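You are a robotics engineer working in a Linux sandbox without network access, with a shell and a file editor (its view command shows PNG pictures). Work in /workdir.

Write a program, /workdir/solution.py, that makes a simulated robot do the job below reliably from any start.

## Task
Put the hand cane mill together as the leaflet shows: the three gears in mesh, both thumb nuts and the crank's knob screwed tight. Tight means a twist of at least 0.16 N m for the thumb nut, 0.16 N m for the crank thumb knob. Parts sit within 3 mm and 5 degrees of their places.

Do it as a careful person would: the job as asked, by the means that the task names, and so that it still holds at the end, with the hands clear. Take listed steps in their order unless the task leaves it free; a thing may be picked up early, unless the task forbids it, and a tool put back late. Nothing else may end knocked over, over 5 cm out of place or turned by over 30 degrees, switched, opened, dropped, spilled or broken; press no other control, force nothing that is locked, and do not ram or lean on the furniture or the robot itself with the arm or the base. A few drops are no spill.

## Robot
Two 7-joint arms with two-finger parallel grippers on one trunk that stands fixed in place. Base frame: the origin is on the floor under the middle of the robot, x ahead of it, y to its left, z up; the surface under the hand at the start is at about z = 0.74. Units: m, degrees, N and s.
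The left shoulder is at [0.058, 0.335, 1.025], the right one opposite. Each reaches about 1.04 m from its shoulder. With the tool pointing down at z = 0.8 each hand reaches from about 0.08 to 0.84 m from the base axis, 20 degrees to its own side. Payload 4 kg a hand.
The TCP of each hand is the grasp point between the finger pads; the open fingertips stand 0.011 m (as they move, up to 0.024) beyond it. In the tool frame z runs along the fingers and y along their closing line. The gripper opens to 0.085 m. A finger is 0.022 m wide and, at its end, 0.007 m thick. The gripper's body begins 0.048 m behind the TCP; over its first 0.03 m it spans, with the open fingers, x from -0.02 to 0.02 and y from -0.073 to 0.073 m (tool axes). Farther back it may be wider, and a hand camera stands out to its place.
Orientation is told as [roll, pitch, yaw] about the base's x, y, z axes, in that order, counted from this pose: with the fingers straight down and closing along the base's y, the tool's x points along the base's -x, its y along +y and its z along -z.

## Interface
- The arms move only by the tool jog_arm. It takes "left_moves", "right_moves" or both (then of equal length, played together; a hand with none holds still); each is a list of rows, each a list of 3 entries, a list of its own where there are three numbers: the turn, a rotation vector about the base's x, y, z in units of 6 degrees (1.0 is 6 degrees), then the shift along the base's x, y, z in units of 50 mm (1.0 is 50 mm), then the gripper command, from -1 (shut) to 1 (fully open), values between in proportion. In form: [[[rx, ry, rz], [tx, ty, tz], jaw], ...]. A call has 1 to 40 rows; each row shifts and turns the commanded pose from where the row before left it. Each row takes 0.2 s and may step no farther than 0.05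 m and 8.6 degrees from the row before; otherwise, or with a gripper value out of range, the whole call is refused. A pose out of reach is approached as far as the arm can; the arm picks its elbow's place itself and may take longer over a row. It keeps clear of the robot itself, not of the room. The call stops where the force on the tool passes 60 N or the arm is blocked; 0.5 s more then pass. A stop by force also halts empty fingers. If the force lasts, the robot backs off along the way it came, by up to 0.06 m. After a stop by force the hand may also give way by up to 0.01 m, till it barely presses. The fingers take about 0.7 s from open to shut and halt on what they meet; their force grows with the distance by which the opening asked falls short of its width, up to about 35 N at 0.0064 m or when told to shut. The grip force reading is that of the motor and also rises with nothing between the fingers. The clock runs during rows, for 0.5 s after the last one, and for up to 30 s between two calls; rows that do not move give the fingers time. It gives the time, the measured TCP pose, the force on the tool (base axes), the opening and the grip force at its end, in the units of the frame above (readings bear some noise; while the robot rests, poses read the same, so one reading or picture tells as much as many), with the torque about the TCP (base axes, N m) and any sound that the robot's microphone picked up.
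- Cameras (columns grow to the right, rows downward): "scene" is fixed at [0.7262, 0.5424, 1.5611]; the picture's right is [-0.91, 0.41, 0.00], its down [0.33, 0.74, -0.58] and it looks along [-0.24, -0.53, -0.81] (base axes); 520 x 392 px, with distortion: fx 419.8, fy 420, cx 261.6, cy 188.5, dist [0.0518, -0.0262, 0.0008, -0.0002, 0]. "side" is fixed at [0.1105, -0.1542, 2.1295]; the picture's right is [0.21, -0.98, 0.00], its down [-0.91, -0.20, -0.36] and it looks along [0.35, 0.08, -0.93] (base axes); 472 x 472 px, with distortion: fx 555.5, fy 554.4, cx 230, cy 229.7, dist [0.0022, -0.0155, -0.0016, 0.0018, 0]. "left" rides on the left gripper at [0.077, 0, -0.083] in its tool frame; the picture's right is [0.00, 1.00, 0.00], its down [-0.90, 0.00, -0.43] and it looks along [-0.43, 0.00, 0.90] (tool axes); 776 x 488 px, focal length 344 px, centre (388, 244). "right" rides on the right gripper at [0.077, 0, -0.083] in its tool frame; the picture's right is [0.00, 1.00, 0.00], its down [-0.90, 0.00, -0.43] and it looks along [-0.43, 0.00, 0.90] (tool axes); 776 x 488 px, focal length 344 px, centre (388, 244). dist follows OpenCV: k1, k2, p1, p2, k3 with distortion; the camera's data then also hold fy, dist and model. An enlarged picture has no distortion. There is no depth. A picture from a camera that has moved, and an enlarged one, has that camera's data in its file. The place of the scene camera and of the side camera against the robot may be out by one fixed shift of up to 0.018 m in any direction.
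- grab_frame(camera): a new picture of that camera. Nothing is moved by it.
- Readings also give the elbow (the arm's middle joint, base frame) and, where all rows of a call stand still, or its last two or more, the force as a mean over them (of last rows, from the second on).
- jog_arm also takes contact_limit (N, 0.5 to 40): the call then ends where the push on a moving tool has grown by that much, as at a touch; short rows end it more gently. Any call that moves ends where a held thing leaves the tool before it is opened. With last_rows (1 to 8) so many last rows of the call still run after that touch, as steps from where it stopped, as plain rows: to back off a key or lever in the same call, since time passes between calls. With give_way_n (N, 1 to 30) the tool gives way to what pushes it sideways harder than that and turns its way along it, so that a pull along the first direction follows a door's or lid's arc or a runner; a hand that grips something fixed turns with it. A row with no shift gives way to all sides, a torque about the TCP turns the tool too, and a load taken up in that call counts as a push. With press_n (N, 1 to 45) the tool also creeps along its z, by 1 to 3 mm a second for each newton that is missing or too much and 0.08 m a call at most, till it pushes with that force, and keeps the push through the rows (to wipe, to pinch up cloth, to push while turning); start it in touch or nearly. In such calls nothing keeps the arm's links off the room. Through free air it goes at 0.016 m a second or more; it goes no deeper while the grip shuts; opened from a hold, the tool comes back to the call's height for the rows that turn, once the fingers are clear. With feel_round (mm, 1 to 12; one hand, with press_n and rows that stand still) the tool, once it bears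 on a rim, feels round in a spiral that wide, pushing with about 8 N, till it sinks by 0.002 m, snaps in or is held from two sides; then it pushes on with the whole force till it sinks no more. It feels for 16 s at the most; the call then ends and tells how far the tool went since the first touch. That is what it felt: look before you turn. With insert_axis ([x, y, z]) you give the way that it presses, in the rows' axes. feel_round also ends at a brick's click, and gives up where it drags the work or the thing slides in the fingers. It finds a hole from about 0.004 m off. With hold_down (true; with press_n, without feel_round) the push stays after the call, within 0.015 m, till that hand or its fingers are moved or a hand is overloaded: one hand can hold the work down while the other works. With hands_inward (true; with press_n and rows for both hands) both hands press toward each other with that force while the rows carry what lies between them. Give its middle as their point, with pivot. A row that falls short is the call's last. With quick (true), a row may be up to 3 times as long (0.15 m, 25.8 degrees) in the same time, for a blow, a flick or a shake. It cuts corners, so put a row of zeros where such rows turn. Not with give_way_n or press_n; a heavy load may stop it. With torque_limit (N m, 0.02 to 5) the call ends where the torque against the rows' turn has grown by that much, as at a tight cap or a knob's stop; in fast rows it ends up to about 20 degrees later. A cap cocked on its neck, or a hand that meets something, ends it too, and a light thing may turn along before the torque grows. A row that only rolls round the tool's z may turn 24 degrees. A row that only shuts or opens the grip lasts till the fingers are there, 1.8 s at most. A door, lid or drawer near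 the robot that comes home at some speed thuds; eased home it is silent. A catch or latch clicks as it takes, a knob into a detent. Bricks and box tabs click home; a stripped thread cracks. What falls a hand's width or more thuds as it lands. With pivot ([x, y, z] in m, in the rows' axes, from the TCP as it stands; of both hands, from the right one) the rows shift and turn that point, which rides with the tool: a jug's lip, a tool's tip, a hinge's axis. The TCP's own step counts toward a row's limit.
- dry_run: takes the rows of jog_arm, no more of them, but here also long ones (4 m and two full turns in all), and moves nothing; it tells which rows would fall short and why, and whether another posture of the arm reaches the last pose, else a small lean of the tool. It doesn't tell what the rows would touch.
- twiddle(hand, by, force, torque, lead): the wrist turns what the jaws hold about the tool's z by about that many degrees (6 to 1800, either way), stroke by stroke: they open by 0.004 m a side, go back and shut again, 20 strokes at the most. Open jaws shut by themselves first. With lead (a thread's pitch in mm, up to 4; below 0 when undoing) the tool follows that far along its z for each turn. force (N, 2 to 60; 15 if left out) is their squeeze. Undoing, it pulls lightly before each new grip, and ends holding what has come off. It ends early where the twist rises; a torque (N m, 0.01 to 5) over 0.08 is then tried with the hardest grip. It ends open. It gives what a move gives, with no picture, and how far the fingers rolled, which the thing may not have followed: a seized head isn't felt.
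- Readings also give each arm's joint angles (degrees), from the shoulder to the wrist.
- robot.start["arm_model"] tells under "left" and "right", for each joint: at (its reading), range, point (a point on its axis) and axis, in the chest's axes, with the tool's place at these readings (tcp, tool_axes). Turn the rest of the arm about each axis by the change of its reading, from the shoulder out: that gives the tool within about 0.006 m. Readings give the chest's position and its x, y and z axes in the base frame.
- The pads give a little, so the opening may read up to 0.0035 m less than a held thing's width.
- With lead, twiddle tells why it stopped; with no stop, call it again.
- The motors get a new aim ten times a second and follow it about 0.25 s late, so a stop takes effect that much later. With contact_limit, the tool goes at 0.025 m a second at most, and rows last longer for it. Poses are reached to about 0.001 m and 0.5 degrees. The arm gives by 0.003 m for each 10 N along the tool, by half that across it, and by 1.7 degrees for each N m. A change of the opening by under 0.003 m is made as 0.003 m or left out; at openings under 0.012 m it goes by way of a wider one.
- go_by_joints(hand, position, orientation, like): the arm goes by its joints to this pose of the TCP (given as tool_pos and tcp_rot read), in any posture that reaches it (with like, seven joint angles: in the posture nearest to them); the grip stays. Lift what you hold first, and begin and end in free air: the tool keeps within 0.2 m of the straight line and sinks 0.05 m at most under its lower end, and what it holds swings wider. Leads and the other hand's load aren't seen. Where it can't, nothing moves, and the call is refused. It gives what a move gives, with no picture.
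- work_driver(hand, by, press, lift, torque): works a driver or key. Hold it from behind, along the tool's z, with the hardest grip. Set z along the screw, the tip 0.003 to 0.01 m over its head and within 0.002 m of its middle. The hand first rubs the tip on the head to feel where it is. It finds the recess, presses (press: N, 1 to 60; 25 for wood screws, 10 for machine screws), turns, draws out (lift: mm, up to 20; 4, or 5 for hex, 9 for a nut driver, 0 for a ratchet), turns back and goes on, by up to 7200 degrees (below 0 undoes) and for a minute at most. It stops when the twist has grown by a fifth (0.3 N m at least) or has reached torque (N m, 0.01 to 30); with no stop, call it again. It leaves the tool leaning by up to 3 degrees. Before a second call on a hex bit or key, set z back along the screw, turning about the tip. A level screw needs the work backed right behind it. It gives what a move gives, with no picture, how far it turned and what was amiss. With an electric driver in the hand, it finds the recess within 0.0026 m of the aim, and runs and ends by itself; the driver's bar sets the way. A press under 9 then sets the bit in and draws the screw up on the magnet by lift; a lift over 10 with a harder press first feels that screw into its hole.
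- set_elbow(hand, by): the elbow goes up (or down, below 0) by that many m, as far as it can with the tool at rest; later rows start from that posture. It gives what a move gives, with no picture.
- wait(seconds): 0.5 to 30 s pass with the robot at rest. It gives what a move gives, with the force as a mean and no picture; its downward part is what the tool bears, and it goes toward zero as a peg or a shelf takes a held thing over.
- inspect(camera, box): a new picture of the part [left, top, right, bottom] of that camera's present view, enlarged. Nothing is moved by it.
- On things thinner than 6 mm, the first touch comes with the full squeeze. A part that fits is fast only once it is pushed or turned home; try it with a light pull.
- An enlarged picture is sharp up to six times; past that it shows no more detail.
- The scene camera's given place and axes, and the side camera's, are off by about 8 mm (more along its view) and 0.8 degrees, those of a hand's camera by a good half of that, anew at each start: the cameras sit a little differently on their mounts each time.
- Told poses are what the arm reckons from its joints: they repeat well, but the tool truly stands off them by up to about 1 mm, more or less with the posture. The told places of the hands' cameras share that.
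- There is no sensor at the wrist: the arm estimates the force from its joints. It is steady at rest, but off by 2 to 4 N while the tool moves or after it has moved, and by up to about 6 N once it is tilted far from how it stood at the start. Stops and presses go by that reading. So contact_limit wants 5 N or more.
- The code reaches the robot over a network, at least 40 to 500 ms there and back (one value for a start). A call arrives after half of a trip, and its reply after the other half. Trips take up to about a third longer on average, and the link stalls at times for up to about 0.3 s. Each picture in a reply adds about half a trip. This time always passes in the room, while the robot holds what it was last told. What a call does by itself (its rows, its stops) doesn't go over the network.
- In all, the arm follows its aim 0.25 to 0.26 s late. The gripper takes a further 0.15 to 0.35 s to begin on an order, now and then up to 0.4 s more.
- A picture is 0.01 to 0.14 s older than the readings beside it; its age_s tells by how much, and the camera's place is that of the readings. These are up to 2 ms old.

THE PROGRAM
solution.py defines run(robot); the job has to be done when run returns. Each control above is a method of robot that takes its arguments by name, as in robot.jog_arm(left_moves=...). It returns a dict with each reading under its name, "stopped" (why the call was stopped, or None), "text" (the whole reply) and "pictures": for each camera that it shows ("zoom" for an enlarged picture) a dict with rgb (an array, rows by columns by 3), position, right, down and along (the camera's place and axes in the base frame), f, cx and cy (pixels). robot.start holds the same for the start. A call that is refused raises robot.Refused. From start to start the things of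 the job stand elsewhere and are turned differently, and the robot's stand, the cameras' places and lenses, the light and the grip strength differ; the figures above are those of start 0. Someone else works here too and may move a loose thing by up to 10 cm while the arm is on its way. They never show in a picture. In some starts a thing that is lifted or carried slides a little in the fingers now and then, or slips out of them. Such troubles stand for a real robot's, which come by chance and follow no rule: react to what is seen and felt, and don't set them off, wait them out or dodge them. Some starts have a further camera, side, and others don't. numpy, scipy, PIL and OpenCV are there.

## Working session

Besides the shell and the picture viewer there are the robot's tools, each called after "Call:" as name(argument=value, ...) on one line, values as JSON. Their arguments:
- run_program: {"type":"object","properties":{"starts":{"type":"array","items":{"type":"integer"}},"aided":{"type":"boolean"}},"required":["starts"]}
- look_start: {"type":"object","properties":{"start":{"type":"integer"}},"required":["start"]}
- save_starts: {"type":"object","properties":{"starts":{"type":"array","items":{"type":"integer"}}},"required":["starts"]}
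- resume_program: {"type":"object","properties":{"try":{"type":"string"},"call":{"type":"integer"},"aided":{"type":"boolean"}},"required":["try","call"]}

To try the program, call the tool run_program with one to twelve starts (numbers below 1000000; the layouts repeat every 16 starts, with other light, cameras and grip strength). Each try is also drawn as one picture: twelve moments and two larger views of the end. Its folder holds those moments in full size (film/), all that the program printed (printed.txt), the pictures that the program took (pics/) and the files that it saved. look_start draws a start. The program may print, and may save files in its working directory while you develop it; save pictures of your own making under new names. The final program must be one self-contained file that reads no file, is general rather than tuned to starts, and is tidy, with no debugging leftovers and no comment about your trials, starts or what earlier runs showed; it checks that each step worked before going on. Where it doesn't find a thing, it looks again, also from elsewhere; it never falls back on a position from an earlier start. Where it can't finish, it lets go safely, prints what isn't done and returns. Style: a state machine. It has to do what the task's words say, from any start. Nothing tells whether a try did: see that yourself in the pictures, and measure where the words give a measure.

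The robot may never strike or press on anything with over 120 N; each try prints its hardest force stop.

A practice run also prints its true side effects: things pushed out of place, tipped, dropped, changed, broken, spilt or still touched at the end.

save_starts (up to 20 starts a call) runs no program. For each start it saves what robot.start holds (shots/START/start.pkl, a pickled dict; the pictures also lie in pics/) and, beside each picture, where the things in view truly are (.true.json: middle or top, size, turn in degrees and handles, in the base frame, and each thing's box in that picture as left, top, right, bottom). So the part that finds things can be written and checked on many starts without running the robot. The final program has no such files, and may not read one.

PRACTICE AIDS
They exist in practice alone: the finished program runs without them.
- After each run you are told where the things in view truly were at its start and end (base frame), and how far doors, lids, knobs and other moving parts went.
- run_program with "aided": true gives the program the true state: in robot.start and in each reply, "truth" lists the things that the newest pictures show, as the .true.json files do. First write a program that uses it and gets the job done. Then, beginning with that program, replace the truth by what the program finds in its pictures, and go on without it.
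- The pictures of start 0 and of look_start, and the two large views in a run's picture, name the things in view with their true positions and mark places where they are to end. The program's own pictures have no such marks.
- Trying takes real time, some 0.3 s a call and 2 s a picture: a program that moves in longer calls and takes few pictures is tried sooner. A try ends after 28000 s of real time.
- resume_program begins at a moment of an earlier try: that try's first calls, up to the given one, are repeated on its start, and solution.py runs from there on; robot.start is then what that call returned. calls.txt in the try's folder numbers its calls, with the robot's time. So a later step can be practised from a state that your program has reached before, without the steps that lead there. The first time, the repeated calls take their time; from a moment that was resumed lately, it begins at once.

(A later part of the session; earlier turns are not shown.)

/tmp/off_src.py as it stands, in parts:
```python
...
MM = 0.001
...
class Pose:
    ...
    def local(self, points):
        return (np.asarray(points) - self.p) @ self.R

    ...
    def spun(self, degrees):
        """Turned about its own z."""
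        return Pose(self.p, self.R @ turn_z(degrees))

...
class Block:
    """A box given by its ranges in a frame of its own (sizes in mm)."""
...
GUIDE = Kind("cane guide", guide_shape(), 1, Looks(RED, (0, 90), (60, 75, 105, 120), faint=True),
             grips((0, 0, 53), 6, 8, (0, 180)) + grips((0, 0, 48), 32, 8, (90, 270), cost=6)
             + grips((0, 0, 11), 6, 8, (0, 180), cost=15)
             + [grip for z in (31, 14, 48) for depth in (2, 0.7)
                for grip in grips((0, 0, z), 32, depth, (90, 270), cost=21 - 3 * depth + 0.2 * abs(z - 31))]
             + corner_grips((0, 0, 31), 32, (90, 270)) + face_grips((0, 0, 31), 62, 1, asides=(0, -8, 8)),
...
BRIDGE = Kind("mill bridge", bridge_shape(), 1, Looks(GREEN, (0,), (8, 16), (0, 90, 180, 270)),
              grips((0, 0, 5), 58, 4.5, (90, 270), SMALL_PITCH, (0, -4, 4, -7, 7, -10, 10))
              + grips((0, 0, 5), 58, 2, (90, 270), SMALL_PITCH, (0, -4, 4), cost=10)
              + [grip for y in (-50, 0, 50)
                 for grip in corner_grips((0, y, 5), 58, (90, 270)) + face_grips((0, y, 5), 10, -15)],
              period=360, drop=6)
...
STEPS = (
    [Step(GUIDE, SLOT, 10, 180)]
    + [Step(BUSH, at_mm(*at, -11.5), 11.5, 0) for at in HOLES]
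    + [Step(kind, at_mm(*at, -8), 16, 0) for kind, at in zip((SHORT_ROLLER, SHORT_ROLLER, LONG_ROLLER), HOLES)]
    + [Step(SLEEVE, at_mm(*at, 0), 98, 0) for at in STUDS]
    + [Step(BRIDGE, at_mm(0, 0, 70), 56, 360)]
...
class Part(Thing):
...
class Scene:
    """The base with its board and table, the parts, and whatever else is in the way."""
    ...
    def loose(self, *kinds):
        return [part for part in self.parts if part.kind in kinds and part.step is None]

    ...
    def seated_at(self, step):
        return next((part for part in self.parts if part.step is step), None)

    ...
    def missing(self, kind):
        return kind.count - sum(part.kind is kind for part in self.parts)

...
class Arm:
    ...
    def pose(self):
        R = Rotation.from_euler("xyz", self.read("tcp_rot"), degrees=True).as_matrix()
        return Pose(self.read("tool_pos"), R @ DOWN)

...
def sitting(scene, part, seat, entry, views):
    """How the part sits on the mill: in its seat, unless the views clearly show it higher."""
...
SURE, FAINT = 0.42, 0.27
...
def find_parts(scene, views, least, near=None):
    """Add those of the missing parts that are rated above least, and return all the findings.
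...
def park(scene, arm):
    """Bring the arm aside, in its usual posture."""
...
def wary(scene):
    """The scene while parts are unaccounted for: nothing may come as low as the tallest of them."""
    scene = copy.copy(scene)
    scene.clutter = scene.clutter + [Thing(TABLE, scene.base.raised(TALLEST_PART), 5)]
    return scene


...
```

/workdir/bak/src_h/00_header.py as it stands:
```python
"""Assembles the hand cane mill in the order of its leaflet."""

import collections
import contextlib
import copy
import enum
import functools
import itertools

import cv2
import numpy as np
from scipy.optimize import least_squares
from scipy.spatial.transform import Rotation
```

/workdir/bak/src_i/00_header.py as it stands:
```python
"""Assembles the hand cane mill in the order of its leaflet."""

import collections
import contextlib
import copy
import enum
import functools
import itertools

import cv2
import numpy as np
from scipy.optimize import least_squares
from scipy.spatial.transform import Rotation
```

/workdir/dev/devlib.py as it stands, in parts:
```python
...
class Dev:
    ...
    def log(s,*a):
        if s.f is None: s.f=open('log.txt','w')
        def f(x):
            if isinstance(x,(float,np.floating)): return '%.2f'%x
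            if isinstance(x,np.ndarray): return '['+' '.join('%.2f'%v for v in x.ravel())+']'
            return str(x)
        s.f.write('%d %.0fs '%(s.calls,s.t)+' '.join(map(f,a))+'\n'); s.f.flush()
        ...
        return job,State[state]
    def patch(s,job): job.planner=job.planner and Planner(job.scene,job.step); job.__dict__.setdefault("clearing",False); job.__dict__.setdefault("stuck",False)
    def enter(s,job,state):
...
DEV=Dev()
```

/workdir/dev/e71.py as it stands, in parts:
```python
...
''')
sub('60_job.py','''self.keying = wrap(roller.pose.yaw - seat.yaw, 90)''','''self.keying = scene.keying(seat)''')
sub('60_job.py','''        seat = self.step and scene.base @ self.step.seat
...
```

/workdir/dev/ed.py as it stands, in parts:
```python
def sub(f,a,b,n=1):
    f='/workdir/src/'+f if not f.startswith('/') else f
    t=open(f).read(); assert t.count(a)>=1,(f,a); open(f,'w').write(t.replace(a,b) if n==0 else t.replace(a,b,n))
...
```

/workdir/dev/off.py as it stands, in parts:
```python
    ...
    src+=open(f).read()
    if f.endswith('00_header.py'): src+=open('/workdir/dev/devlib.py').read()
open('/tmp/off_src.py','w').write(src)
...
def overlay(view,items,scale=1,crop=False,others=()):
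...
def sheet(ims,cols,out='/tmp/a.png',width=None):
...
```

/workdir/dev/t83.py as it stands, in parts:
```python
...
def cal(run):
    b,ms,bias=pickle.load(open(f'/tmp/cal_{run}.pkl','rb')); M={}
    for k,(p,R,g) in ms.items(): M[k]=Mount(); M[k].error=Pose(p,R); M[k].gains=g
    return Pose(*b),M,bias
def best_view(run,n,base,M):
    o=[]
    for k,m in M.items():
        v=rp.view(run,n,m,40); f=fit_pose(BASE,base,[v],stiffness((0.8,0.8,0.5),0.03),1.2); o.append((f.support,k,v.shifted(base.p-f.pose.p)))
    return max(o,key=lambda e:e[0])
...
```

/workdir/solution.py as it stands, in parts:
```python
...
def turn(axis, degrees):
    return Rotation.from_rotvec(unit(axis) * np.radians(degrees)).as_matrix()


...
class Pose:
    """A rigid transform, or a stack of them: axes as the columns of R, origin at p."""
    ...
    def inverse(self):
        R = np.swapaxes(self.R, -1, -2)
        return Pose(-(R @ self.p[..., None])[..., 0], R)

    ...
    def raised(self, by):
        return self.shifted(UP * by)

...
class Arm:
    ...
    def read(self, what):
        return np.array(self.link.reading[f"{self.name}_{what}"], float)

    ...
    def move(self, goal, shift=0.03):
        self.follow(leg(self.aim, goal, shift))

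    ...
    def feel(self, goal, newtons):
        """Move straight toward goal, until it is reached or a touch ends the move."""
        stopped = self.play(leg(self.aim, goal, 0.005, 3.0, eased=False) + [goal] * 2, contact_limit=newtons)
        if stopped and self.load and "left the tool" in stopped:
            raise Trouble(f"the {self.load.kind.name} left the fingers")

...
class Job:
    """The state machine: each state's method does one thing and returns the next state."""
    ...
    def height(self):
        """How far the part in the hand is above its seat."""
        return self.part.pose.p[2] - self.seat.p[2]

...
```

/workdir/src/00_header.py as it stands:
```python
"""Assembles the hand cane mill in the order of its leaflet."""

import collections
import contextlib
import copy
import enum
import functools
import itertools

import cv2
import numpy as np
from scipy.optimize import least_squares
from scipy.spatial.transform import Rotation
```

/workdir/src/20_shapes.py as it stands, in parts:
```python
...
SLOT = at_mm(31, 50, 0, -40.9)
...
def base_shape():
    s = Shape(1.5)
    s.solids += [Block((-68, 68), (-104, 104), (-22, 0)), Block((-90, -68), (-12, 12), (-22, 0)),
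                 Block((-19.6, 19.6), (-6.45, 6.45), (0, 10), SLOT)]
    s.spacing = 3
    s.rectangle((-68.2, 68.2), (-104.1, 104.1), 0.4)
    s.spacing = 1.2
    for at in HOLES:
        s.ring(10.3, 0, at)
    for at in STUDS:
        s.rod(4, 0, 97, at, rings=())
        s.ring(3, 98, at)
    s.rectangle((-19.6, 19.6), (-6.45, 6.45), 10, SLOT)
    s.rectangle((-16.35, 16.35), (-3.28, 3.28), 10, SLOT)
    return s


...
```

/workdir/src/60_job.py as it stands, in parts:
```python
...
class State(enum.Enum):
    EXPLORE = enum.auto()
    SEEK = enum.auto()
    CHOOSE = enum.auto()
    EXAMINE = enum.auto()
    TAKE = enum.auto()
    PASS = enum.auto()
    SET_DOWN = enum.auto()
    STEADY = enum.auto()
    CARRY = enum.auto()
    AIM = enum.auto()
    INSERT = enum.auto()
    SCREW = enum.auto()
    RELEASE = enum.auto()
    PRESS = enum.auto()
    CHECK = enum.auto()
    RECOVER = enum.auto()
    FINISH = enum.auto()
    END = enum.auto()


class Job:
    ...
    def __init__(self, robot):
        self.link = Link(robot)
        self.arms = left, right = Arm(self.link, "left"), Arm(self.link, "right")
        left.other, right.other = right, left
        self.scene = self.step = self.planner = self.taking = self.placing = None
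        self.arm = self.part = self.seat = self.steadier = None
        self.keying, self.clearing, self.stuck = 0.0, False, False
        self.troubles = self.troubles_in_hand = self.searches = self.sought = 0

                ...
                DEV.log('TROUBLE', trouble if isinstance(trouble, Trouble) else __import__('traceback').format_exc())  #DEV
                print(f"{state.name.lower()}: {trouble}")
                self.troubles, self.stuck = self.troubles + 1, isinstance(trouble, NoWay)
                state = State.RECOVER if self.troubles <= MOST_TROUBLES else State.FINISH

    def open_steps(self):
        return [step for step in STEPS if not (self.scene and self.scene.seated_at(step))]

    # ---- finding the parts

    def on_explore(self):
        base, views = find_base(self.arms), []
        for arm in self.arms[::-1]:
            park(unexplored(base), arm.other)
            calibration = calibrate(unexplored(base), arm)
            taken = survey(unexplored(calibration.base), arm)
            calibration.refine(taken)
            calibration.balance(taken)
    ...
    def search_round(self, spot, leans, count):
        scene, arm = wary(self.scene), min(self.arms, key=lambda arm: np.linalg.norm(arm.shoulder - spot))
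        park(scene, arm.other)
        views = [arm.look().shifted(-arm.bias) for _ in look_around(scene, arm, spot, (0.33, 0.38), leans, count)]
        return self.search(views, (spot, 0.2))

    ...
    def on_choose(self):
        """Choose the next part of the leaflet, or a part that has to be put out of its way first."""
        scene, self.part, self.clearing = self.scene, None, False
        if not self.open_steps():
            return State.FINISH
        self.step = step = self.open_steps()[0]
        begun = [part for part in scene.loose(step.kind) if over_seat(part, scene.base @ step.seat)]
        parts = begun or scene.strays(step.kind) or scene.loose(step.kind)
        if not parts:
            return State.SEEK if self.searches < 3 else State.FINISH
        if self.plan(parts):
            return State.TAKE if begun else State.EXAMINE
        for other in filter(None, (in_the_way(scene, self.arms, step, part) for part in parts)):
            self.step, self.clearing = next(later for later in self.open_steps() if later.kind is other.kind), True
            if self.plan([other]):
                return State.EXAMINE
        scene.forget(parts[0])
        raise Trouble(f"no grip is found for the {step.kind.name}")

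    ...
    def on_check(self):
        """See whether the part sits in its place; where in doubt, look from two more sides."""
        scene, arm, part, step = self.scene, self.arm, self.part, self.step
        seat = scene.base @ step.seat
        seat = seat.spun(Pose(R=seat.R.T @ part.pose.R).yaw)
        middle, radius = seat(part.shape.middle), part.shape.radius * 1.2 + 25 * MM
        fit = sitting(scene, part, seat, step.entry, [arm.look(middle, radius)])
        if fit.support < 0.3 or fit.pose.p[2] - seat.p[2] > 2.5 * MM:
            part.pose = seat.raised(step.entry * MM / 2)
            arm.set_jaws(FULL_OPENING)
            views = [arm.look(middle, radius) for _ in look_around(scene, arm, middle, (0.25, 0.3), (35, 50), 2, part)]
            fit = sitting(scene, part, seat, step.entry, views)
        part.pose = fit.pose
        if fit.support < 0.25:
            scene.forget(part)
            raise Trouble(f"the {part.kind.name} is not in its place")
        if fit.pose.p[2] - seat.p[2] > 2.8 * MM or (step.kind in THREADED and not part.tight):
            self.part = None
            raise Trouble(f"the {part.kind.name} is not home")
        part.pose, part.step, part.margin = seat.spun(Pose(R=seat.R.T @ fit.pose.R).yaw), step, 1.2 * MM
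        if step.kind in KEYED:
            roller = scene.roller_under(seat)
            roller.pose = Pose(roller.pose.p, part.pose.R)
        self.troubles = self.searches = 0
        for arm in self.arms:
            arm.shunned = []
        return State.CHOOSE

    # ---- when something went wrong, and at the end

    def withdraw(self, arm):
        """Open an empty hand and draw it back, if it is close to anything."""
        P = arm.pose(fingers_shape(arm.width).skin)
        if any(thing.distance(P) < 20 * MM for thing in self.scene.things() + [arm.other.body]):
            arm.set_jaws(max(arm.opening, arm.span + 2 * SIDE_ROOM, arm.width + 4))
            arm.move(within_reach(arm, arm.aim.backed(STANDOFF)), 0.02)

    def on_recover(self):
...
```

```bash
cd /workdir && cat dev/ed.py && cat > /tmp/e.py <<'E'
import sys; sys.path.insert(0,'/workdir/dev')
from ed import *
sub('20_shapes.py','''    s.solids += [Block((-68, 68), (-104, 104), (-22, 0)), Block((-90, -68), (-12, 12), (-22, 0)),
                 Block((-19.6, 19.6), (-6.45, 6.45), (0, 10), SLOT)]
''','''    s.solids += [Block((-68, 68), (-104, 104), (-22, 0)), Block((-90, -68), (-12, 12), (-22, 0))]
    for side in SLOT, SLOT.spun(180):
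        s.solids += [Block((-19.6, 19.6), (3.28, 6.45), (0, 10), side), Block((16.35, 19.6), (-4, 4), (0, 10), side)]
''')
sub('60_job.py','''    CHECK = enum.auto()
''','''    CHECK = enum.auto()
    REVIEW = enum.auto()
''')
sub('60_job.py','''        self.keying, self.clearing, self.stuck = 0.0, False, False
''','''        self.keying, self.clearing, self.stuck, self.reviewed = 0.0, False, False, False
''')
sub('60_job.py','''        self.step = step = self.open_steps()[0]
''','''        self.step = step = self.open_steps()[0]
        if step.kind is BRIDGE and not self.reviewed:
            return State.REVIEW
''')
sub('60_job.py','''        """See whether the part sits in its place; where in doubt, look from two more sides."""''',
'''        """See whether the part sits in its place; where in doubt, and at the thin guide, look from two more sides."""''')
sub('60_job.py','''        if fit.support < 0.3 or fit.pose.p[2] - seat.p[2] > 2.5 * MM:''','''        if step.kind is GUIDE or fit.support < 0.3 or fit.pose.p[2] - seat.p[2] > 2.5 * MM:''')
sub('60_job.py','''    # ---- when something went wrong, and at the end
''','''    def on_review(self):
        """Have the guide checked once more, before the bridge shuts it in."""
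        self.step, self.part, self.reviewed = STEPS[0], self.scene.seated_at(STEPS[0]), True
        self.arm, self.part.step = self.nearest_arm(self.part.middle), None
        park(self.scene, self.arm.other)
        return State.CHECK

    # ---- when something went wrong, and at the end
''')
sub('60_job.py','''    # ---- finding the parts
''','''    def nearest_arm(self, spot):
        return min(self.arms, key=lambda arm: np.linalg.norm(arm.shoulder - spot))

    # ---- finding the parts
''')
sub('60_job.py','''wary(self.scene), min(self.arms, key=lambda arm: np.linalg.norm(arm.shoulder - spot))''','''wary(self.scene), self.nearest_arm(spot)''')
E
python3 /tmp/e.py; sed -i 's/job.__dict__.setdefault("stuck",False)/job.__dict__.setdefault("stuck",False); job.__dict__.setdefault("reviewed",False)/' dev/devlib.py
cd dev && cat > t84.py <<'E'
from t83 import *
DEV.log=lambda *a:print(*a)
run='030_start144'; base,M,bias=cal(run); scene=Scene(base)
for st in STEPS[1:5]:
    p=Part(st.kind,base@st.seat); p.step=st; scene.parts.append(p)
V={n:best_view(run,f'{n}_zoom',base,M)[2] for n in (143,215,256,302,310,377,410,414)}
part=Part(GUIDE,base@SLOT)
for ns in ((143,),(302,414),(310,414),(215,310),(215,256)):
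    f=sitting(scene,part,base@SLOT,10,[V[n] for n in ns]); print(ns,f.support,f.weakest,(f.pose.p-(base@SLOT).p)*1000)
import off
for ns in ((310,377,414),(215,256,310)):
    sc=copy.copy(scene); sc.parts=list(scene.parts); sc.missing=lambda kind,sc=sc:Scene.missing(sc,kind) if kind is GUIDE else 0
    vs=[V[n] for n in ns]; find_parts(sc,vs,SURE,((base@SLOT).p,0.2))
    g=sc.loose(GUIDE)
    if g: print('local',(base@SLOT).local(g[0].pose.p)*1000,g[0].pose.tilt); sheet([overlay(v,[(GUIDE.shape,g[0].pose)],1.5,True) for v in V.values()],4)
E
python3 t84.py
```

```text
def sub(f,a,b,n=1):
    f='/workdir/src/'+f if not f.startswith('/') else f
    t=open(f).read(); assert t.count(a)>=1,(f,a); open(f,'w').write(t.replace(a,b) if n==0 else t.replace(a,b,n))
def between(f,a,b,new):
    f='/workdir/src/'+f; t=open(f).read(); i=t.index(a); j=t.index(b,i) if b else len(t); open(f,'w').write(t[:i]+new+t[j:])
sitting 0.46816065492051406 212 [ 0.086 -0.26   0.266] yaw -39.03518792676961 higher 0.46695948795000936 [-0.174  0.114  8.93 ]
(143,) 0.46816065492051406 0.27552064428001766 [ 0.086 -0.26   0.266]
sitting 0.07734100511584344 532 [ 0.893  0.298 -0.964] yaw -43.19368721697387 higher 0.09441607583069525 [-0.167 -1.804 13.439]
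(302, 414) 0.07734100511584344 0.03337586932305694 [ 0.893  0.298 -0.964]
sitting 0.05950724985975136 641 [ 1.019  0.537 -0.056] yaw -41.44174305018373 higher 0.07468440862329953 [-0.156 -1.778 13.489]
(310, 414) 0.05950724985975136 0.015029919212073167 [ 1.019  0.537 -0.056]
sitting 0.1463730162973452 479 [ 0.379 -0.203 -0.431] yaw -32.17527638024866 higher 0.14643568726080958 [ 0.319 -0.217  3.214]
(215, 310) 0.1463730162973452 0.09499773901134308 [ 0.379 -0.203 -0.431]
sitting 0.24682230849836484 368 [ 0.527  0.626 -0.029] yaw -37.0673262772934 higher 0.31918241022940663 [ 0.861  0.267 11.453]
(215, 256) 0.31918241022940663 0.06522549980339455 [ 0.861  0.267 11.453]
  search cane guide lying [0.014 0.007 0.    0.    0.    0.    0.    0.   ] cpu 6
  search cane guide leaning [0.045 0.036 0.014 0.009 0.007 0.001 0.    0.    0.    0.   ] cpu 8
  search cane guide tumbled [0.336 0.326 0.314 0.137 0.045 0.036 0.018 0.014 0.009 0.009] cpu 21
  search cane guide lying [0.178 0.094 0.009 0.005 0.002 0.001 0.001 0.   ] cpu 22
  search cane guide leaning [0.178 0.094 0.009 0.005 0.003 0.002 0.001 0.001 0.    0.   ] cpu 24
  search cane guide tumbled [0.178 0.094 0.041 0.018 0.01  0.009 0.005 0.004 0.003 0.002] cpu 39
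```

```bash
cd /workdir && cat dev/drop.py dev/build.py && cat > dev/askew.py <<'E'
_insert=Job.on_insert
def on_insert(job):
    n=DEV.__dict__.setdefault('askew',0)
    if job.step.kind is GUIDE and n<1:
        DEV.askew+=1; arm=job.arm
        v=int(job.link.robot.start['pictures']['left']['rgb'].astype(np.int64).sum()%4)
        tilt,off,low=[(24,-6,4),(-24,6,4),(0,5,10),(10,-3,4)][v]
        goal=job.seat@Pose((off*MM,0,0),turn((0,1,0),tilt))
        DEV.log('FORCED ASKEW',v)
        arm.move(goal.raised(24*MM)@arm.hold.inverse(),0.015)
        arm.feel(goal.raised(low*MM)@arm.hold.inverse(),6)
        DEV.log('   height',job.height()*1000)
        return State.RELEASE
    return _insert(job)
Job.on_insert=on_insert
E
python3 dev/build.py stop=1 dev/askew.py && python3 -c "import ast;ast.parse(open('/workdir/solution.py').read())"
```

```text
import random
_play, _enter = Arm.play, DEV.enter
class Drop: done=set(); first=None; rng=None; job=None; state=None; want={}
def enter(job,state):
    Drop.job,Drop.state=job,state.name
    if Drop.rng is None:
        Drop.rng=random.Random(str(job.link.reading['left_tool_pos'])+str(job.link.reading['chest position'])+str(int(job.link.reading['pictures']['left']['rgb'].sum())))
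        Drop.want={k:Drop.rng.choice(['CARRY','CARRY','AIM']) for k in range(17) if Drop.rng.random()<0.42}
        DEV.log('DROPS',Drop.want)
    _enter(job,state)
DEV.enter=enter
def play(self,poses,**options):
    job=Drop.job; k=STEPS.index(job.step) if job and job.step and any(job.step is s for s in STEPS) and False else next((i for i,s in enumerate(STEPS) if job and job.step is s),None)
    if (self.load and not options and len(poses)>6 and k in Drop.want and k not in Drop.done and self.other.load is None and not job.clearing
        and (Drop.state==Drop.want[k] or Drop.state=='PASS' and Drop.rng.random()<.3)):
        Drop.done.add(k); n=min(len(poses)-2,76); j=Drop.rng.randrange(n//4,n-1)
        if j>36: _play(self,poses[:36]); poses=poses[36:]; j-=36
        j=min(j,36); rows=self.rows(poses[:j+4]); R=rows[self.name+'_moves']
        for row in R[j:]: row[2]=float(2*min(self.span+8,85)/85-1)
        DEV.log('DROP',self.load.kind.name,Drop.state,'at',(poses[min(j+2,len(poses)-1)]@self.hold)(self.load.shape.middle)*1000,'base',job.scene.base.p*1000)
        print('DROP',k,Drop.state)
        self.link.call('jog_arm',**rows); self.track(); self.link.call('jog_arm',**self.rows([self.aim])); self.track()
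        return 'the held thing left the tool'
    return _play(self,poses,**options)
Arm.play=play
import sys,glob,os,zlib,base64
A=sys.argv[1:]; final='final' in A
out=''
for f in sorted(glob.glob('/workdir/src/*.py')):
    t=open(f).read()
    if final: t=''.join(l for l in t.splitlines(True) if not l.rstrip().endswith('#DEV'))
    out+=t
    if f.endswith('00_header.py') and not final: out+=open('/workdir/dev/devlib.py').read()
if not final:
    out+='\n\ndef run(robot):\n    try: Job(robot).run()\n    except SystemExit: pass\n'
if 'resume' in A:
    run,call=A[A.index('resume')+1:][:2]
    blob=base64.b85encode(zlib.compress(open(f'/workdir/runs/{run}/s{int(call):04d}.pkl','rb').read()))
    out+=f'\n\nBLOB={blob!r}\ndef resume(job,state): DEV.first=state; job.run()\ndef run(robot):\n    try: resume(*DEV.load(BLOB,robot))\n    except SystemExit: pass\n'
for a in A:
    if a.endswith('.py'): out+='\n\n'+open(a).read()
    if a.startswith('stop='): out+='\nDEV.stop=%s\n'%a[5:]
open('/workdir/solution.py','w').write(out.rstrip()+'\n'); compile(out,'solution.py','exec'); print(out.count('\n'),'lines',len(out),'bytes')
2984 lines 139556 bytes
```

Call:
run_program(starts=[144,145,147,149,151,153,88,158], aided=true)

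```text
start 144: the program ran to its end; ended at 788 s after 454 calls; force stops 0; side effects: none; picture: runs/031_start144/film.png
truly, at the start (base frame, m): bronze bush middle [0.491, 0.281, 0.75], turned 171.0 degrees; long roller middle [0.831, 0.286, 0.807], turned 102.0 degrees; brass gear middle [0.446, -0.266, 0.751], turned 167.0 degrees; bronze bush middle [0.536, 0.225, 0.758], turned 165.0 degrees; short roller middle [0.722, 0.149, 0.803], turned -92.0 degrees; brass gear middle [0.413, -0.378, 0.751], turned -174.0 degrees; bronze bush middle [0.589, 0.093, 0.758], turned 178.0 degrees; short roller middle [0.73, 0.084, 0.803], turned -178.0 degrees; brass gear middle [0.563, -0.481, 0.759], turned -90.0 degrees; cane guide middle [0.668, 0.07, 0.779], turned -90.0 degrees; mill bridge middle [0.768, -0.395, 0.761], turned -90.0 degrees; spacer sleeve middle [0.779, 0.166, 0.783], turned -54.0 degrees; spacer sleeve middle [0.651, 0.131, 0.783], turned -176.0 degrees; mill crank middle [0.663, -0.349, 0.776], turned -90.0 degrees; thumb nut middle [0.526, 0.102, 0.755], turned 97.0 degrees; thumb nut middle [0.551, -0.291, 0.755], turned 53.0 degrees
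truly, at the end (base frame, m): bronze bush middle [0.491, 0.281, 0.75], turned 171.0 degrees; long roller middle [0.831, 0.286, 0.807], turned 102.0 degrees; brass gear middle [0.446, -0.266, 0.751], turned 167.0 degrees; bronze bush middle [0.536, 0.225, 0.758], turned 165.0 degrees; short roller middle [0.722, 0.149, 0.803], turned -92.0 degrees; brass gear middle [0.413, -0.378, 0.751], turned -174.0 degrees; bronze bush middle [0.589, 0.093, 0.758], turned 178.0 degrees; short roller middle [0.438, -0.101, 0.795], turned 89.0 degrees; brass gear middle [0.563, -0.481, 0.759], turned -90.0 degrees; cane guide middle [0.709, -0.08, 0.801], turned 138.0 degrees; mill bridge middle [0.768, -0.395, 0.761], turned -90.0 degrees; spacer sleeve middle [0.779, 0.166, 0.783], turned -54.0 degrees; spacer sleeve middle [0.651, 0.131, 0.783], turned -176.0 degrees; mill crank middle [0.663, -0.349, 0.776], turned -90.0 degrees; thumb nut middle [0.526, 0.102, 0.755], turned 97.0 degrees; thumb nut middle [0.551, -0.291, 0.755], turned 53.0 degrees
carry: the right arm was stopped: stopped in row 5 (right hand): the held thing left the tool; the commanded pose is now the measured one
carry: the right arm was stopped: stopped in row 5 (right hand): the held thing left the tool; the commanded pose is now the measured one
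check: the cane guide is not in its place
choose: no grip is found for the cane guide
take: the cane guide is not between the fingers
examine: the cane guide is not where it was
take: the cane guide is not between the fingers
take: the cane guide is not between the fingers
examine: the short roller was taken for another roller

start 145: the program ran to its end; ended at 411 s after 207 calls; force stops 0; side effects: none; picture: runs/031_start145/film.png
truly, at the start (base frame, m): bronze bush middle [0.626, 0.191, 0.758], turned 8.0 degrees; long roller middle [0.888, 0.269, 0.807], turned 136.0 degrees; brass gear middle [0.433, -0.317, 0.751], turned 162.0 degrees; bronze bush middle [0.542, 0.147, 0.75], turned -164.0 degrees; short roller middle [0.722, 0.138, 0.803], turned -106.0 degrees; brass gear middle [0.605, -0.369, 0.759], turned 55.0 degrees; bronze bush middle [0.52, -0.091, 0.75], turned -15.0 degrees; short roller middle [0.84, 0.012, 0.803], turned 93.0 degrees; brass gear middle [0.676, -0.516, 0.759], turned 7.0 degrees; cane guide middle [0.718, 0.07, 0.779], turned -90.0 degrees; mill bridge middle [0.818, -0.395, 0.761], turned -90.0 degrees; spacer sleeve middle [0.738, 0.262, 0.783], turned -73.0 degrees; spacer sleeve middle [0.696, 0.248, 0.783], turned -4.0 degrees; mill crank middle [0.707, -0.329, 0.776], turned -77.0 degrees; thumb nut middle [0.445, -0.241, 0.747], turned 63.0 degrees; thumb nut middle [0.547, 0.0, 0.749], turned -172.0 degrees
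truly, at the end (base frame, m): bronze bush middle [0.626, 0.191, 0.758], turned 8.0 degrees; long roller middle [0.888, 0.269, 0.807], turned 136.0 degrees; brass gear middle [0.433, -0.317, 0.751], turned 162.0 degrees; bronze bush middle [0.542, 0.147, 0.75], turned -164.0 degrees; short roller middle [0.722, 0.138, 0.803], turned -106.0 degrees; brass gear middle [0.605, -0.369, 0.759], turned 55.0 degrees; bronze bush middle [0.52, -0.091, 0.75], turned -15.0 degrees; short roller middle [0.84, 0.012, 0.803], turned 93.0 degrees; brass gear middle [0.676, -0.516, 0.759], turned 7.0 degrees; cane guide middle [0.759, -0.08, 0.801], turned -42.0 degrees; mill bridge middle [0.818, -0.395, 0.761], turned -90.0 degrees; spacer sleeve middle [0.738, 0.262, 0.783], turned -73.0 degrees; spacer sleeve middle [0.696, 0.248, 0.783], turned -4.0 degrees; mill crank middle [0.707, -0.329, 0.776], turned -77.0 degrees; thumb nut middle [0.445, -0.241, 0.747], turned 63.0 degrees; thumb nut middle [0.547, 0.0, 0.749], turned -172.0 degrees
check: the cane guide is not in its place
insert: the cane guide won't go down

start 147: the program ran to its end; ended at 1140 s after 465 calls; force stops 0; side effects: none; picture: runs/031_start147/film.png
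truly, at the start (base frame, m): bronze bush middle [0.528, 0.177, 0.758], turned 101.0 degrees; long roller middle [0.85, 0.159, 0.807], turned -122.0 degrees; brass gear middle [0.43, -0.041, 0.751], turned -25.0 degrees; bronze bush middle [0.402, 0.164, 0.75], turned 120.0 degrees; short roller middle [0.686, 0.245, 0.803], turned 2.0 degrees; brass gear middle [0.544, -0.363, 0.759], turned 171.0 degrees; bronze bush middle [0.439, 0.043, 0.75], turned -139.0 degrees; short roller middle [0.679, 0.131, 0.77], turned -156.0 degrees; brass gear middle [0.535, -0.457, 0.759], turned -99.0 degrees; cane guide middle [0.618, 0.07, 0.779], turned -90.0 degrees; mill bridge middle [0.718, -0.395, 0.761], turned -90.0 degrees; spacer sleeve middle [0.761, 0.141, 0.783], turned 152.0 degrees; spacer sleeve middle [0.64, 0.159, 0.783], turned 146.0 degrees; mill crank middle [0.593, -0.271, 0.776], turned -176.0 degrees; thumb nut middle [0.548, 0.04, 0.755], turned -35.0 degrees; thumb nut middle [0.447, -0.164, 0.749], turned -150.0 degrees
truly, at the end (base frame, m): bronze bush middle [0.528, 0.177, 0.758], turned 101.0 degrees; long roller middle [0.85, 0.159, 0.807], turned -122.0 degrees; brass gear middle [0.43, -0.041, 0.751], turned -25.0 degrees; bronze bush middle [0.402, 0.164, 0.75], turned 120.0 degrees; short roller middle [0.686, 0.245, 0.803], turned 2.0 degrees; brass gear middle [0.544, -0.363, 0.759], turned 171.0 degrees; bronze bush middle [0.439, 0.043, 0.75], turned -139.0 degrees; short roller middle [0.679, 0.131, 0.77], turned -156.0 degrees; brass gear middle [0.535, -0.457, 0.759], turned -99.0 degrees; cane guide middle [0.529, -0.143, 0.762], turned -132.0 degrees; mill bridge middle [0.718, -0.395, 0.761], turned -90.0 degrees; spacer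 sleeve middle [0.761, 0.141, 0.783], turned 152.0 degrees; spacer sleeve middle [0.64, 0.159, 0.783], turned 146.0 degrees; mill crank middle [0.593, -0.271, 0.776], turned -176.0 degrees; thumb nut middle [0.548, 0.04, 0.755], turned -35.0 degrees; thumb nut middle [0.447, -0.164, 0.749], turned -150.0 degrees
carry: the cane guide has shifted in the fingers
set_down: the right arm was stopped: stopped in row 23 (right hand): the held thing left the tool; the commanded pose is now the measured one
choose: no grip is found for the cane guide
choose: no grip is found for the cane guide
choose: no grip is found for the cane guide
choose: no grip is found for the cane guide
not done: the cane guide is not fitted
not done: the bronze bush is not fitted
not done: the bronze bush is not fitted
not done: the bronze bush is not fitted
not done: the short roller is not fitted
not done: the short roller is not fitted
not done: the long roller is not fitted
not done: the spacer sleeve is not fitted
not done: the spacer sleeve is not fitted
not done: the mill bridge is not fitted
not done: the thumb nut is not fitted
not done: the thumb nut is not fitted
not done: the brass gear is not fitted
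not done: the brass gear is not fitted
not done: the brass gear is not fitted
not done: the mill crank is not fitted
not done: the crank thumb knob is not fitted

start 149: the program ran to its end; ended at 1007 s after 443 calls; force stops 0; side effects: none; picture: runs/031_start149/film.png
truly, at the start (base frame, m): bronze bush middle [0.412, 0.169, 0.75], turned 175.0 degrees; long roller middle [0.788, 0.083, 0.807], turned -28.0 degrees; brass gear middle [0.394, -0.051, 0.751], turned 168.0 degrees; bronze bush middle [0.479, 0.1, 0.758], turned 167.0 degrees; short roller middle [0.65, 0.238, 0.795], turned 20.0 degrees; brass gear middle [0.489, -0.455, 0.759], turned -57.0 degrees; bronze bush middle [0.424, -0.195, 0.75], turned 62.0 degrees; short roller middle [0.745, -0.25, 0.803], turned 49.0 degrees; brass gear middle [0.541, -0.553, 0.759], turned 16.0 degrees; cane guide middle [0.618, 0.02, 0.779], turned -90.0 degrees; mill bridge middle [0.718, -0.445, 0.761], turned -90.0 degrees; spacer sleeve middle [0.774, 0.143, 0.783], turned -155.0 degrees; spacer sleeve middle [0.709, 0.194, 0.783], turned 177.0 degrees; mill crank middle [0.613, -0.399, 0.776], turned -90.0 degrees; thumb nut middle [0.533, -0.008, 0.755], turned 30.0 degrees; thumb nut middle [0.388, 0.011, 0.747], turned -88.0 degrees
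truly, at the end (base frame, m): bronze bush middle [0.412, 0.169, 0.75], turned 175.0 degrees; long roller middle [0.788, 0.083, 0.807], turned -28.0 degrees; brass gear middle [0.394, -0.051, 0.751], turned 168.0 degrees; bronze bush middle [0.479, 0.1, 0.758], turned 167.0 degrees; short roller middle [0.65, 0.238, 0.795], turned 20.0 degrees; brass gear middle [0.489, -0.455, 0.759], turned -57.0 degrees; bronze bush middle [0.424, -0.195, 0.75], turned 62.0 degrees; short roller middle [0.745, -0.25, 0.803], turned 49.0 degrees; brass gear middle [0.541, -0.553, 0.759], turned 16.0 degrees; cane guide middle [0.696, -0.16, 0.764], turned -141.0 degrees; mill bridge middle [0.718, -0.445, 0.761], turned -90.0 degrees; spacer sleeve middle [0.774, 0.143, 0.783], turned -155.0 degrees; spacer sleeve middle [0.709, 0.194, 0.783], turned 177.0 degrees; mill crank middle [0.613, -0.399, 0.776], turned -90.0 degrees; thumb nut middle [0.533, -0.008, 0.755], turned 30.0 degrees; thumb nut middle [0.388, 0.011, 0.747], turned -88.0 degrees
check: the cane guide is not in its place
take: the left arm was stopped: stopped in row 10 (left hand): the held thing left the tool; the commanded pose is now the measured one
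check: the cane guide is not in its place
not done: the cane guide is not fitted
not done: the bronze bush is not fitted
not done: the bronze bush is not fitted
not done: the bronze bush is not fitted
not done: the short roller is not fitted
not done: the short roller is not fitted
not done: the long roller is not fitted
not done: the spacer sleeve is not fitted
not done: the spacer sleeve is not fitted
not done: the mill bridge is not fitted
not done: the thumb nut is not fitted
not done: the thumb nut is not fitted
not done: the brass gear is not fitted
not done: the brass gear is not fitted
not done: the brass gear is not fitted
not done: the mill crank is not fitted
not done: the crank thumb knob is not fitted

start 151: the program ran to its end; ended at 878 s after 439 calls; force stops 0; side effects: none; picture: runs/031_start151/film.png
truly, at the start (base frame, m): bronze bush middle [0.476, 0.082, 0.758], turned 33.0 degrees; long roller middle [0.67, 0.137, 0.807], turned 121.0 degrees; brass gear middle [0.438, -0.404, 0.755], turned 140.0 degrees; bronze bush middle [0.503, -0.011, 0.758], turned 87.0 degrees; short roller middle [0.742, 0.201, 0.762], turned 180.0 degrees; brass gear middle [0.56, -0.627, 0.759], turned 40.0 degrees; bronze bush middle [0.474, -0.061, 0.758], turned -133.0 degrees; short roller middle [0.745, -0.07, 0.803], turned -165.0 degrees; brass gear middle [0.373, -0.545, 0.751], turned -74.0 degrees; cane guide middle [0.618, -0.08, 0.779], turned -90.0 degrees; mill bridge middle [0.718, -0.545, 0.761], turned -90.0 degrees; spacer sleeve middle [0.7, 0.006, 0.783], turned 126.0 degrees; spacer sleeve middle [0.635, -0.033, 0.783], turned -79.0 degrees; mill crank middle [0.613, -0.499, 0.776], turned -90.0 degrees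; thumb nut middle [0.468, -0.282, 0.755], turned -14.0 degrees; thumb nut middle [0.394, -0.168, 0.747], turned 82.0 degrees
truly, at the end (base frame, m): bronze bush middle [0.476, 0.082, 0.758], turned 33.0 degrees; long roller middle [0.67, 0.137, 0.807], turned 121.0 degrees; brass gear middle [0.438, -0.404, 0.755], turned 140.0 degrees; bronze bush middle [0.503, -0.011, 0.758], turned 87.0 degrees; short roller middle [0.742, 0.201, 0.762], turned 180.0 degrees; brass gear middle [0.56, -0.627, 0.759], turned 40.0 degrees; bronze bush middle [0.474, -0.061, 0.758], turned -133.0 degrees; short roller middle [0.745, -0.07, 0.803], turned -165.0 degrees; brass gear middle [0.373, -0.545, 0.751], turned -74.0 degrees; cane guide middle [0.66, -0.232, 0.779], turned 142.0 degrees; mill bridge middle [0.718, -0.545, 0.761], turned -90.0 degrees; spacer sleeve middle [0.7, 0.006, 0.783], turned 126.0 degrees; spacer sleeve middle [0.635, -0.033, 0.783], turned -79.0 degrees; mill crank middle [0.613, -0.499, 0.776], turned -90.0 degrees; thumb nut middle [0.468, -0.282, 0.755], turned -14.0 degrees; thumb nut middle [0.394, -0.168, 0.747], turned 82.0 degrees
check: the cane guide is not in its place
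take: the left arm was stopped: stopped in row 11 (left hand): the held thing left the tool; the commanded pose is now the measured one
check: the cane guide is not in its place
not done: the cane guide is not fitted
not done: the bronze bush is not fitted
not done: the bronze bush is not fitted
not done: the bronze bush is not fitted
not done: the short roller is not fitted
not done: the short roller is not fitted
not done: the long roller is not fitted
not done: the spacer sleeve is not fitted
not done: the spacer sleeve is not fitted
not done: the mill bridge is not fitted
not done: the thumb nut is not fitted
not done: the thumb nut is not fitted
not done: the brass gear is not fitted
not done: the brass gear is not fitted
not done: the brass gear is not fitted
not done: the mill crank is not fitted
not done: the crank thumb knob is not fitted

start 153: the program ran to its end; ended at 420 s after 199 calls; force stops 0; side effects: none; picture: runs/031_start153/film.png
truly, at the start (base frame, m): bronze bush middle [0.534, 0.086, 0.758], turned -1.0 degrees; long roller middle [0.794, 0.207, 0.807], turned 34.0 degrees; brass gear middle [0.445, -0.229, 0.756], turned -114.0 degrees; bronze bush middle [0.468, 0.131, 0.758], turned 50.0 degrees; short roller middle [0.583, 0.299, 0.762], turned -179.0 degrees; brass gear middle [0.443, -0.424, 0.756], turned -11.0 degrees; bronze bush middle [0.495, -0.013, 0.758], turned 78.0 degrees; short roller middle [0.666, -0.013, 0.803], turned 111.0 degrees; brass gear middle [0.513, -0.531, 0.759], turned -90.0 degrees; cane guide middle [0.618, 0.02, 0.779], turned -90.0 degrees; mill bridge middle [0.718, -0.445, 0.761], turned -90.0 degrees; spacer sleeve middle [0.642, 0.239, 0.775], turned -148.0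 degrees; spacer sleeve middle [0.768, 0.116, 0.783], turned -166.0 degrees; mill crank middle [0.613, -0.399, 0.776], turned -90.0 degrees; thumb nut middle [0.439, -0.008, 0.747], turned -59.0 degrees; thumb nut middle [0.452, -0.089, 0.752], turned 131.0 degrees
truly, at the end (base frame, m): bronze bush middle [0.534, 0.086, 0.758], turned -1.0 degrees; long roller middle [0.794, 0.207, 0.807], turned 34.0 degrees; brass gear middle [0.445, -0.229, 0.756], turned -114.0 degrees; bronze bush middle [0.468, 0.131, 0.758], turned 50.0 degrees; short roller middle [0.583, 0.299, 0.762], turned -179.0 degrees; brass gear middle [0.443, -0.424, 0.756], turned -11.0 degrees; bronze bush middle [0.495, -0.013, 0.758], turned 78.0 degrees; short roller middle [0.666, -0.013, 0.803], turned 111.0 degrees; brass gear middle [0.513, -0.531, 0.759], turned -90.0 degrees; cane guide middle [0.659, -0.13, 0.801], turned 140.0 degrees; mill bridge middle [0.718, -0.445, 0.761], turned -90.0 degrees; spacer sleeve middle [0.642, 0.239, 0.775], turned -148.0 degrees; spacer sleeve middle [0.768, 0.116, 0.783], turned -166.0 degrees; mill crank middle [0.613, -0.399, 0.776], turned -90.0 degrees; thumb nut middle [0.439, -0.008, 0.747], turned -59.0 degrees; thumb nut middle [0.452, -0.089, 0.752], turned 131.0 degrees
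check: the cane guide is not in its place
carry: the cane guide has shifted in the fingers

start 88: the program ran to its end; ended at 240 s after 123 calls; force stops 0; side effects: none; picture: runs/031_start88/film.png
truly, at the start (base frame, m): bronze bush middle [0.44, 0.079, 0.75], turned 84.0 degrees; long roller middle [0.686, 0.106, 0.815], turned 35.0 degrees; brass gear middle [0.421, -0.339, 0.751], turned -21.0 degrees; bronze bush middle [0.389, 0.084, 0.75], turned 70.0 degrees; short roller middle [0.606, 0.24, 0.795], turned -11.0 degrees; brass gear middle [0.549, -0.494, 0.759], turned 27.0 degrees; bronze bush middle [0.542, 0.026, 0.758], turned 89.0 degrees; short roller middle [0.681, -0.008, 0.803], turned -5.0 degrees; brass gear middle [0.377, -0.428, 0.751], turned -157.0 degrees; cane guide middle [0.618, 0.02, 0.779], turned -90.0 degrees; mill bridge middle [0.718, -0.445, 0.761], turned -90.0 degrees; spacer sleeve middle [0.797, 0.117, 0.775], turned 172.0 degrees; spacer sleeve middle [0.582, 0.119, 0.783], turned -11.0 degrees; mill crank middle [0.613, -0.399, 0.776], turned -90.0 degrees; thumb nut middle [0.47, -0.045, 0.755], turned 167.0 degrees; thumb nut middle [0.424, -0.099, 0.747], turned 111.0 degrees
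truly, at the end (base frame, m): bronze bush middle [0.44, 0.079, 0.75], turned 84.0 degrees; long roller middle [0.686, 0.106, 0.815], turned 35.0 degrees; brass gear middle [0.421, -0.339, 0.751], turned -21.0 degrees; bronze bush middle [0.389, 0.084, 0.75], turned 70.0 degrees; short roller middle [0.606, 0.24, 0.795], turned -11.0 degrees; brass gear middle [0.549, -0.494, 0.759], turned 27.0 degrees; bronze bush middle [0.542, 0.026, 0.758], turned 89.0 degrees; short roller middle [0.681, -0.008, 0.803], turned -5.0 degrees; brass gear middle [0.377, -0.428, 0.751], turned -157.0 degrees; cane guide middle [0.659, -0.13, 0.801], turned 139.0 degrees; mill bridge middle [0.718, -0.445, 0.761], turned -90.0 degrees; spacer sleeve middle [0.797, 0.117, 0.775], turned 172.0 degrees; spacer sleeve middle [0.582, 0.119, 0.783], turned -11.0 degrees; mill crank middle [0.613, -0.399, 0.776], turned -90.0 degrees; thumb nut middle [0.47, -0.045, 0.755], turned 167.0 degrees; thumb nut middle [0.424, -0.099, 0.747], turned 111.0 degrees

start 158: the program ran to its end; ended at 395 s after 213 calls; force stops 0; side effects: none; picture: runs/031_start158/film.png
truly, at the start (base frame, m): bronze bush middle [0.409, 0.205, 0.75], turned 130.0 degrees; long roller middle [0.622, 0.213, 0.77], turned 68.0 degrees; brass gear middle [0.45, -0.204, 0.757], turned 162.0 degrees; bronze bush middle [0.366, 0.095, 0.75], turned 113.0 degrees; short roller middle [0.793, 0.12, 0.795], turned -118.0 degrees; brass gear middle [0.505, -0.515, 0.759], turned -94.0 degrees; bronze bush middle [0.505, 0.022, 0.758], turned -57.0 degrees; short roller middle [0.754, -0.022, 0.803], turned -177.0 degrees; brass gear middle [0.34, -0.429, 0.751], turned -103.0 degrees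; cane guide middle [0.618, 0.02, 0.779], turned -90.0 degrees; mill bridge middle [0.718, -0.445, 0.761], turned -90.0 degrees; spacer sleeve middle [0.56, 0.27, 0.748], turned -84.0 degrees; spacer sleeve middle [0.656, 0.104, 0.783], turned -36.0 degrees; mill crank middle [0.613, -0.399, 0.776], turned -90.0 degrees; thumb nut middle [0.573, 0.038, 0.755], turned -150.0 degrees; thumb nut middle [0.496, -0.134, 0.755], turned -64.0 degrees
truly, at the end (base frame, m): bronze bush middle [0.409, 0.205, 0.75], turned 130.0 degrees; long roller middle [0.622, 0.213, 0.77], turned 68.0 degrees; brass gear middle [0.45, -0.204, 0.757], turned 162.0 degrees; bronze bush middle [0.366, 0.095, 0.75], turned 113.0 degrees; short roller middle [0.793, 0.12, 0.795], turned -118.0 degrees; brass gear middle [0.505, -0.515, 0.759], turned -94.0 degrees; bronze bush middle [0.505, 0.022, 0.758], turned -57.0 degrees; short roller middle [0.754, -0.022, 0.803], turned -177.0 degrees; brass gear middle [0.34, -0.429, 0.751], turned -103.0 degrees; cane guide middle [0.659, -0.131, 0.801], turned -41.0 degrees; mill bridge middle [0.718, -0.445, 0.761], turned -90.0 degrees; spacer sleeve middle [0.56, 0.27, 0.748], turned -84.0 degrees; spacer sleeve middle [0.656, 0.104, 0.783], turned -36.0 degrees; mill crank middle [0.613, -0.399, 0.776], turned -90.0 degrees; thumb nut middle [0.573, 0.038, 0.755], turned -150.0 degrees; thumb nut middle [0.496, -0.134, 0.755], turned -64.0 degrees
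check: the cane guide is not in its place
```

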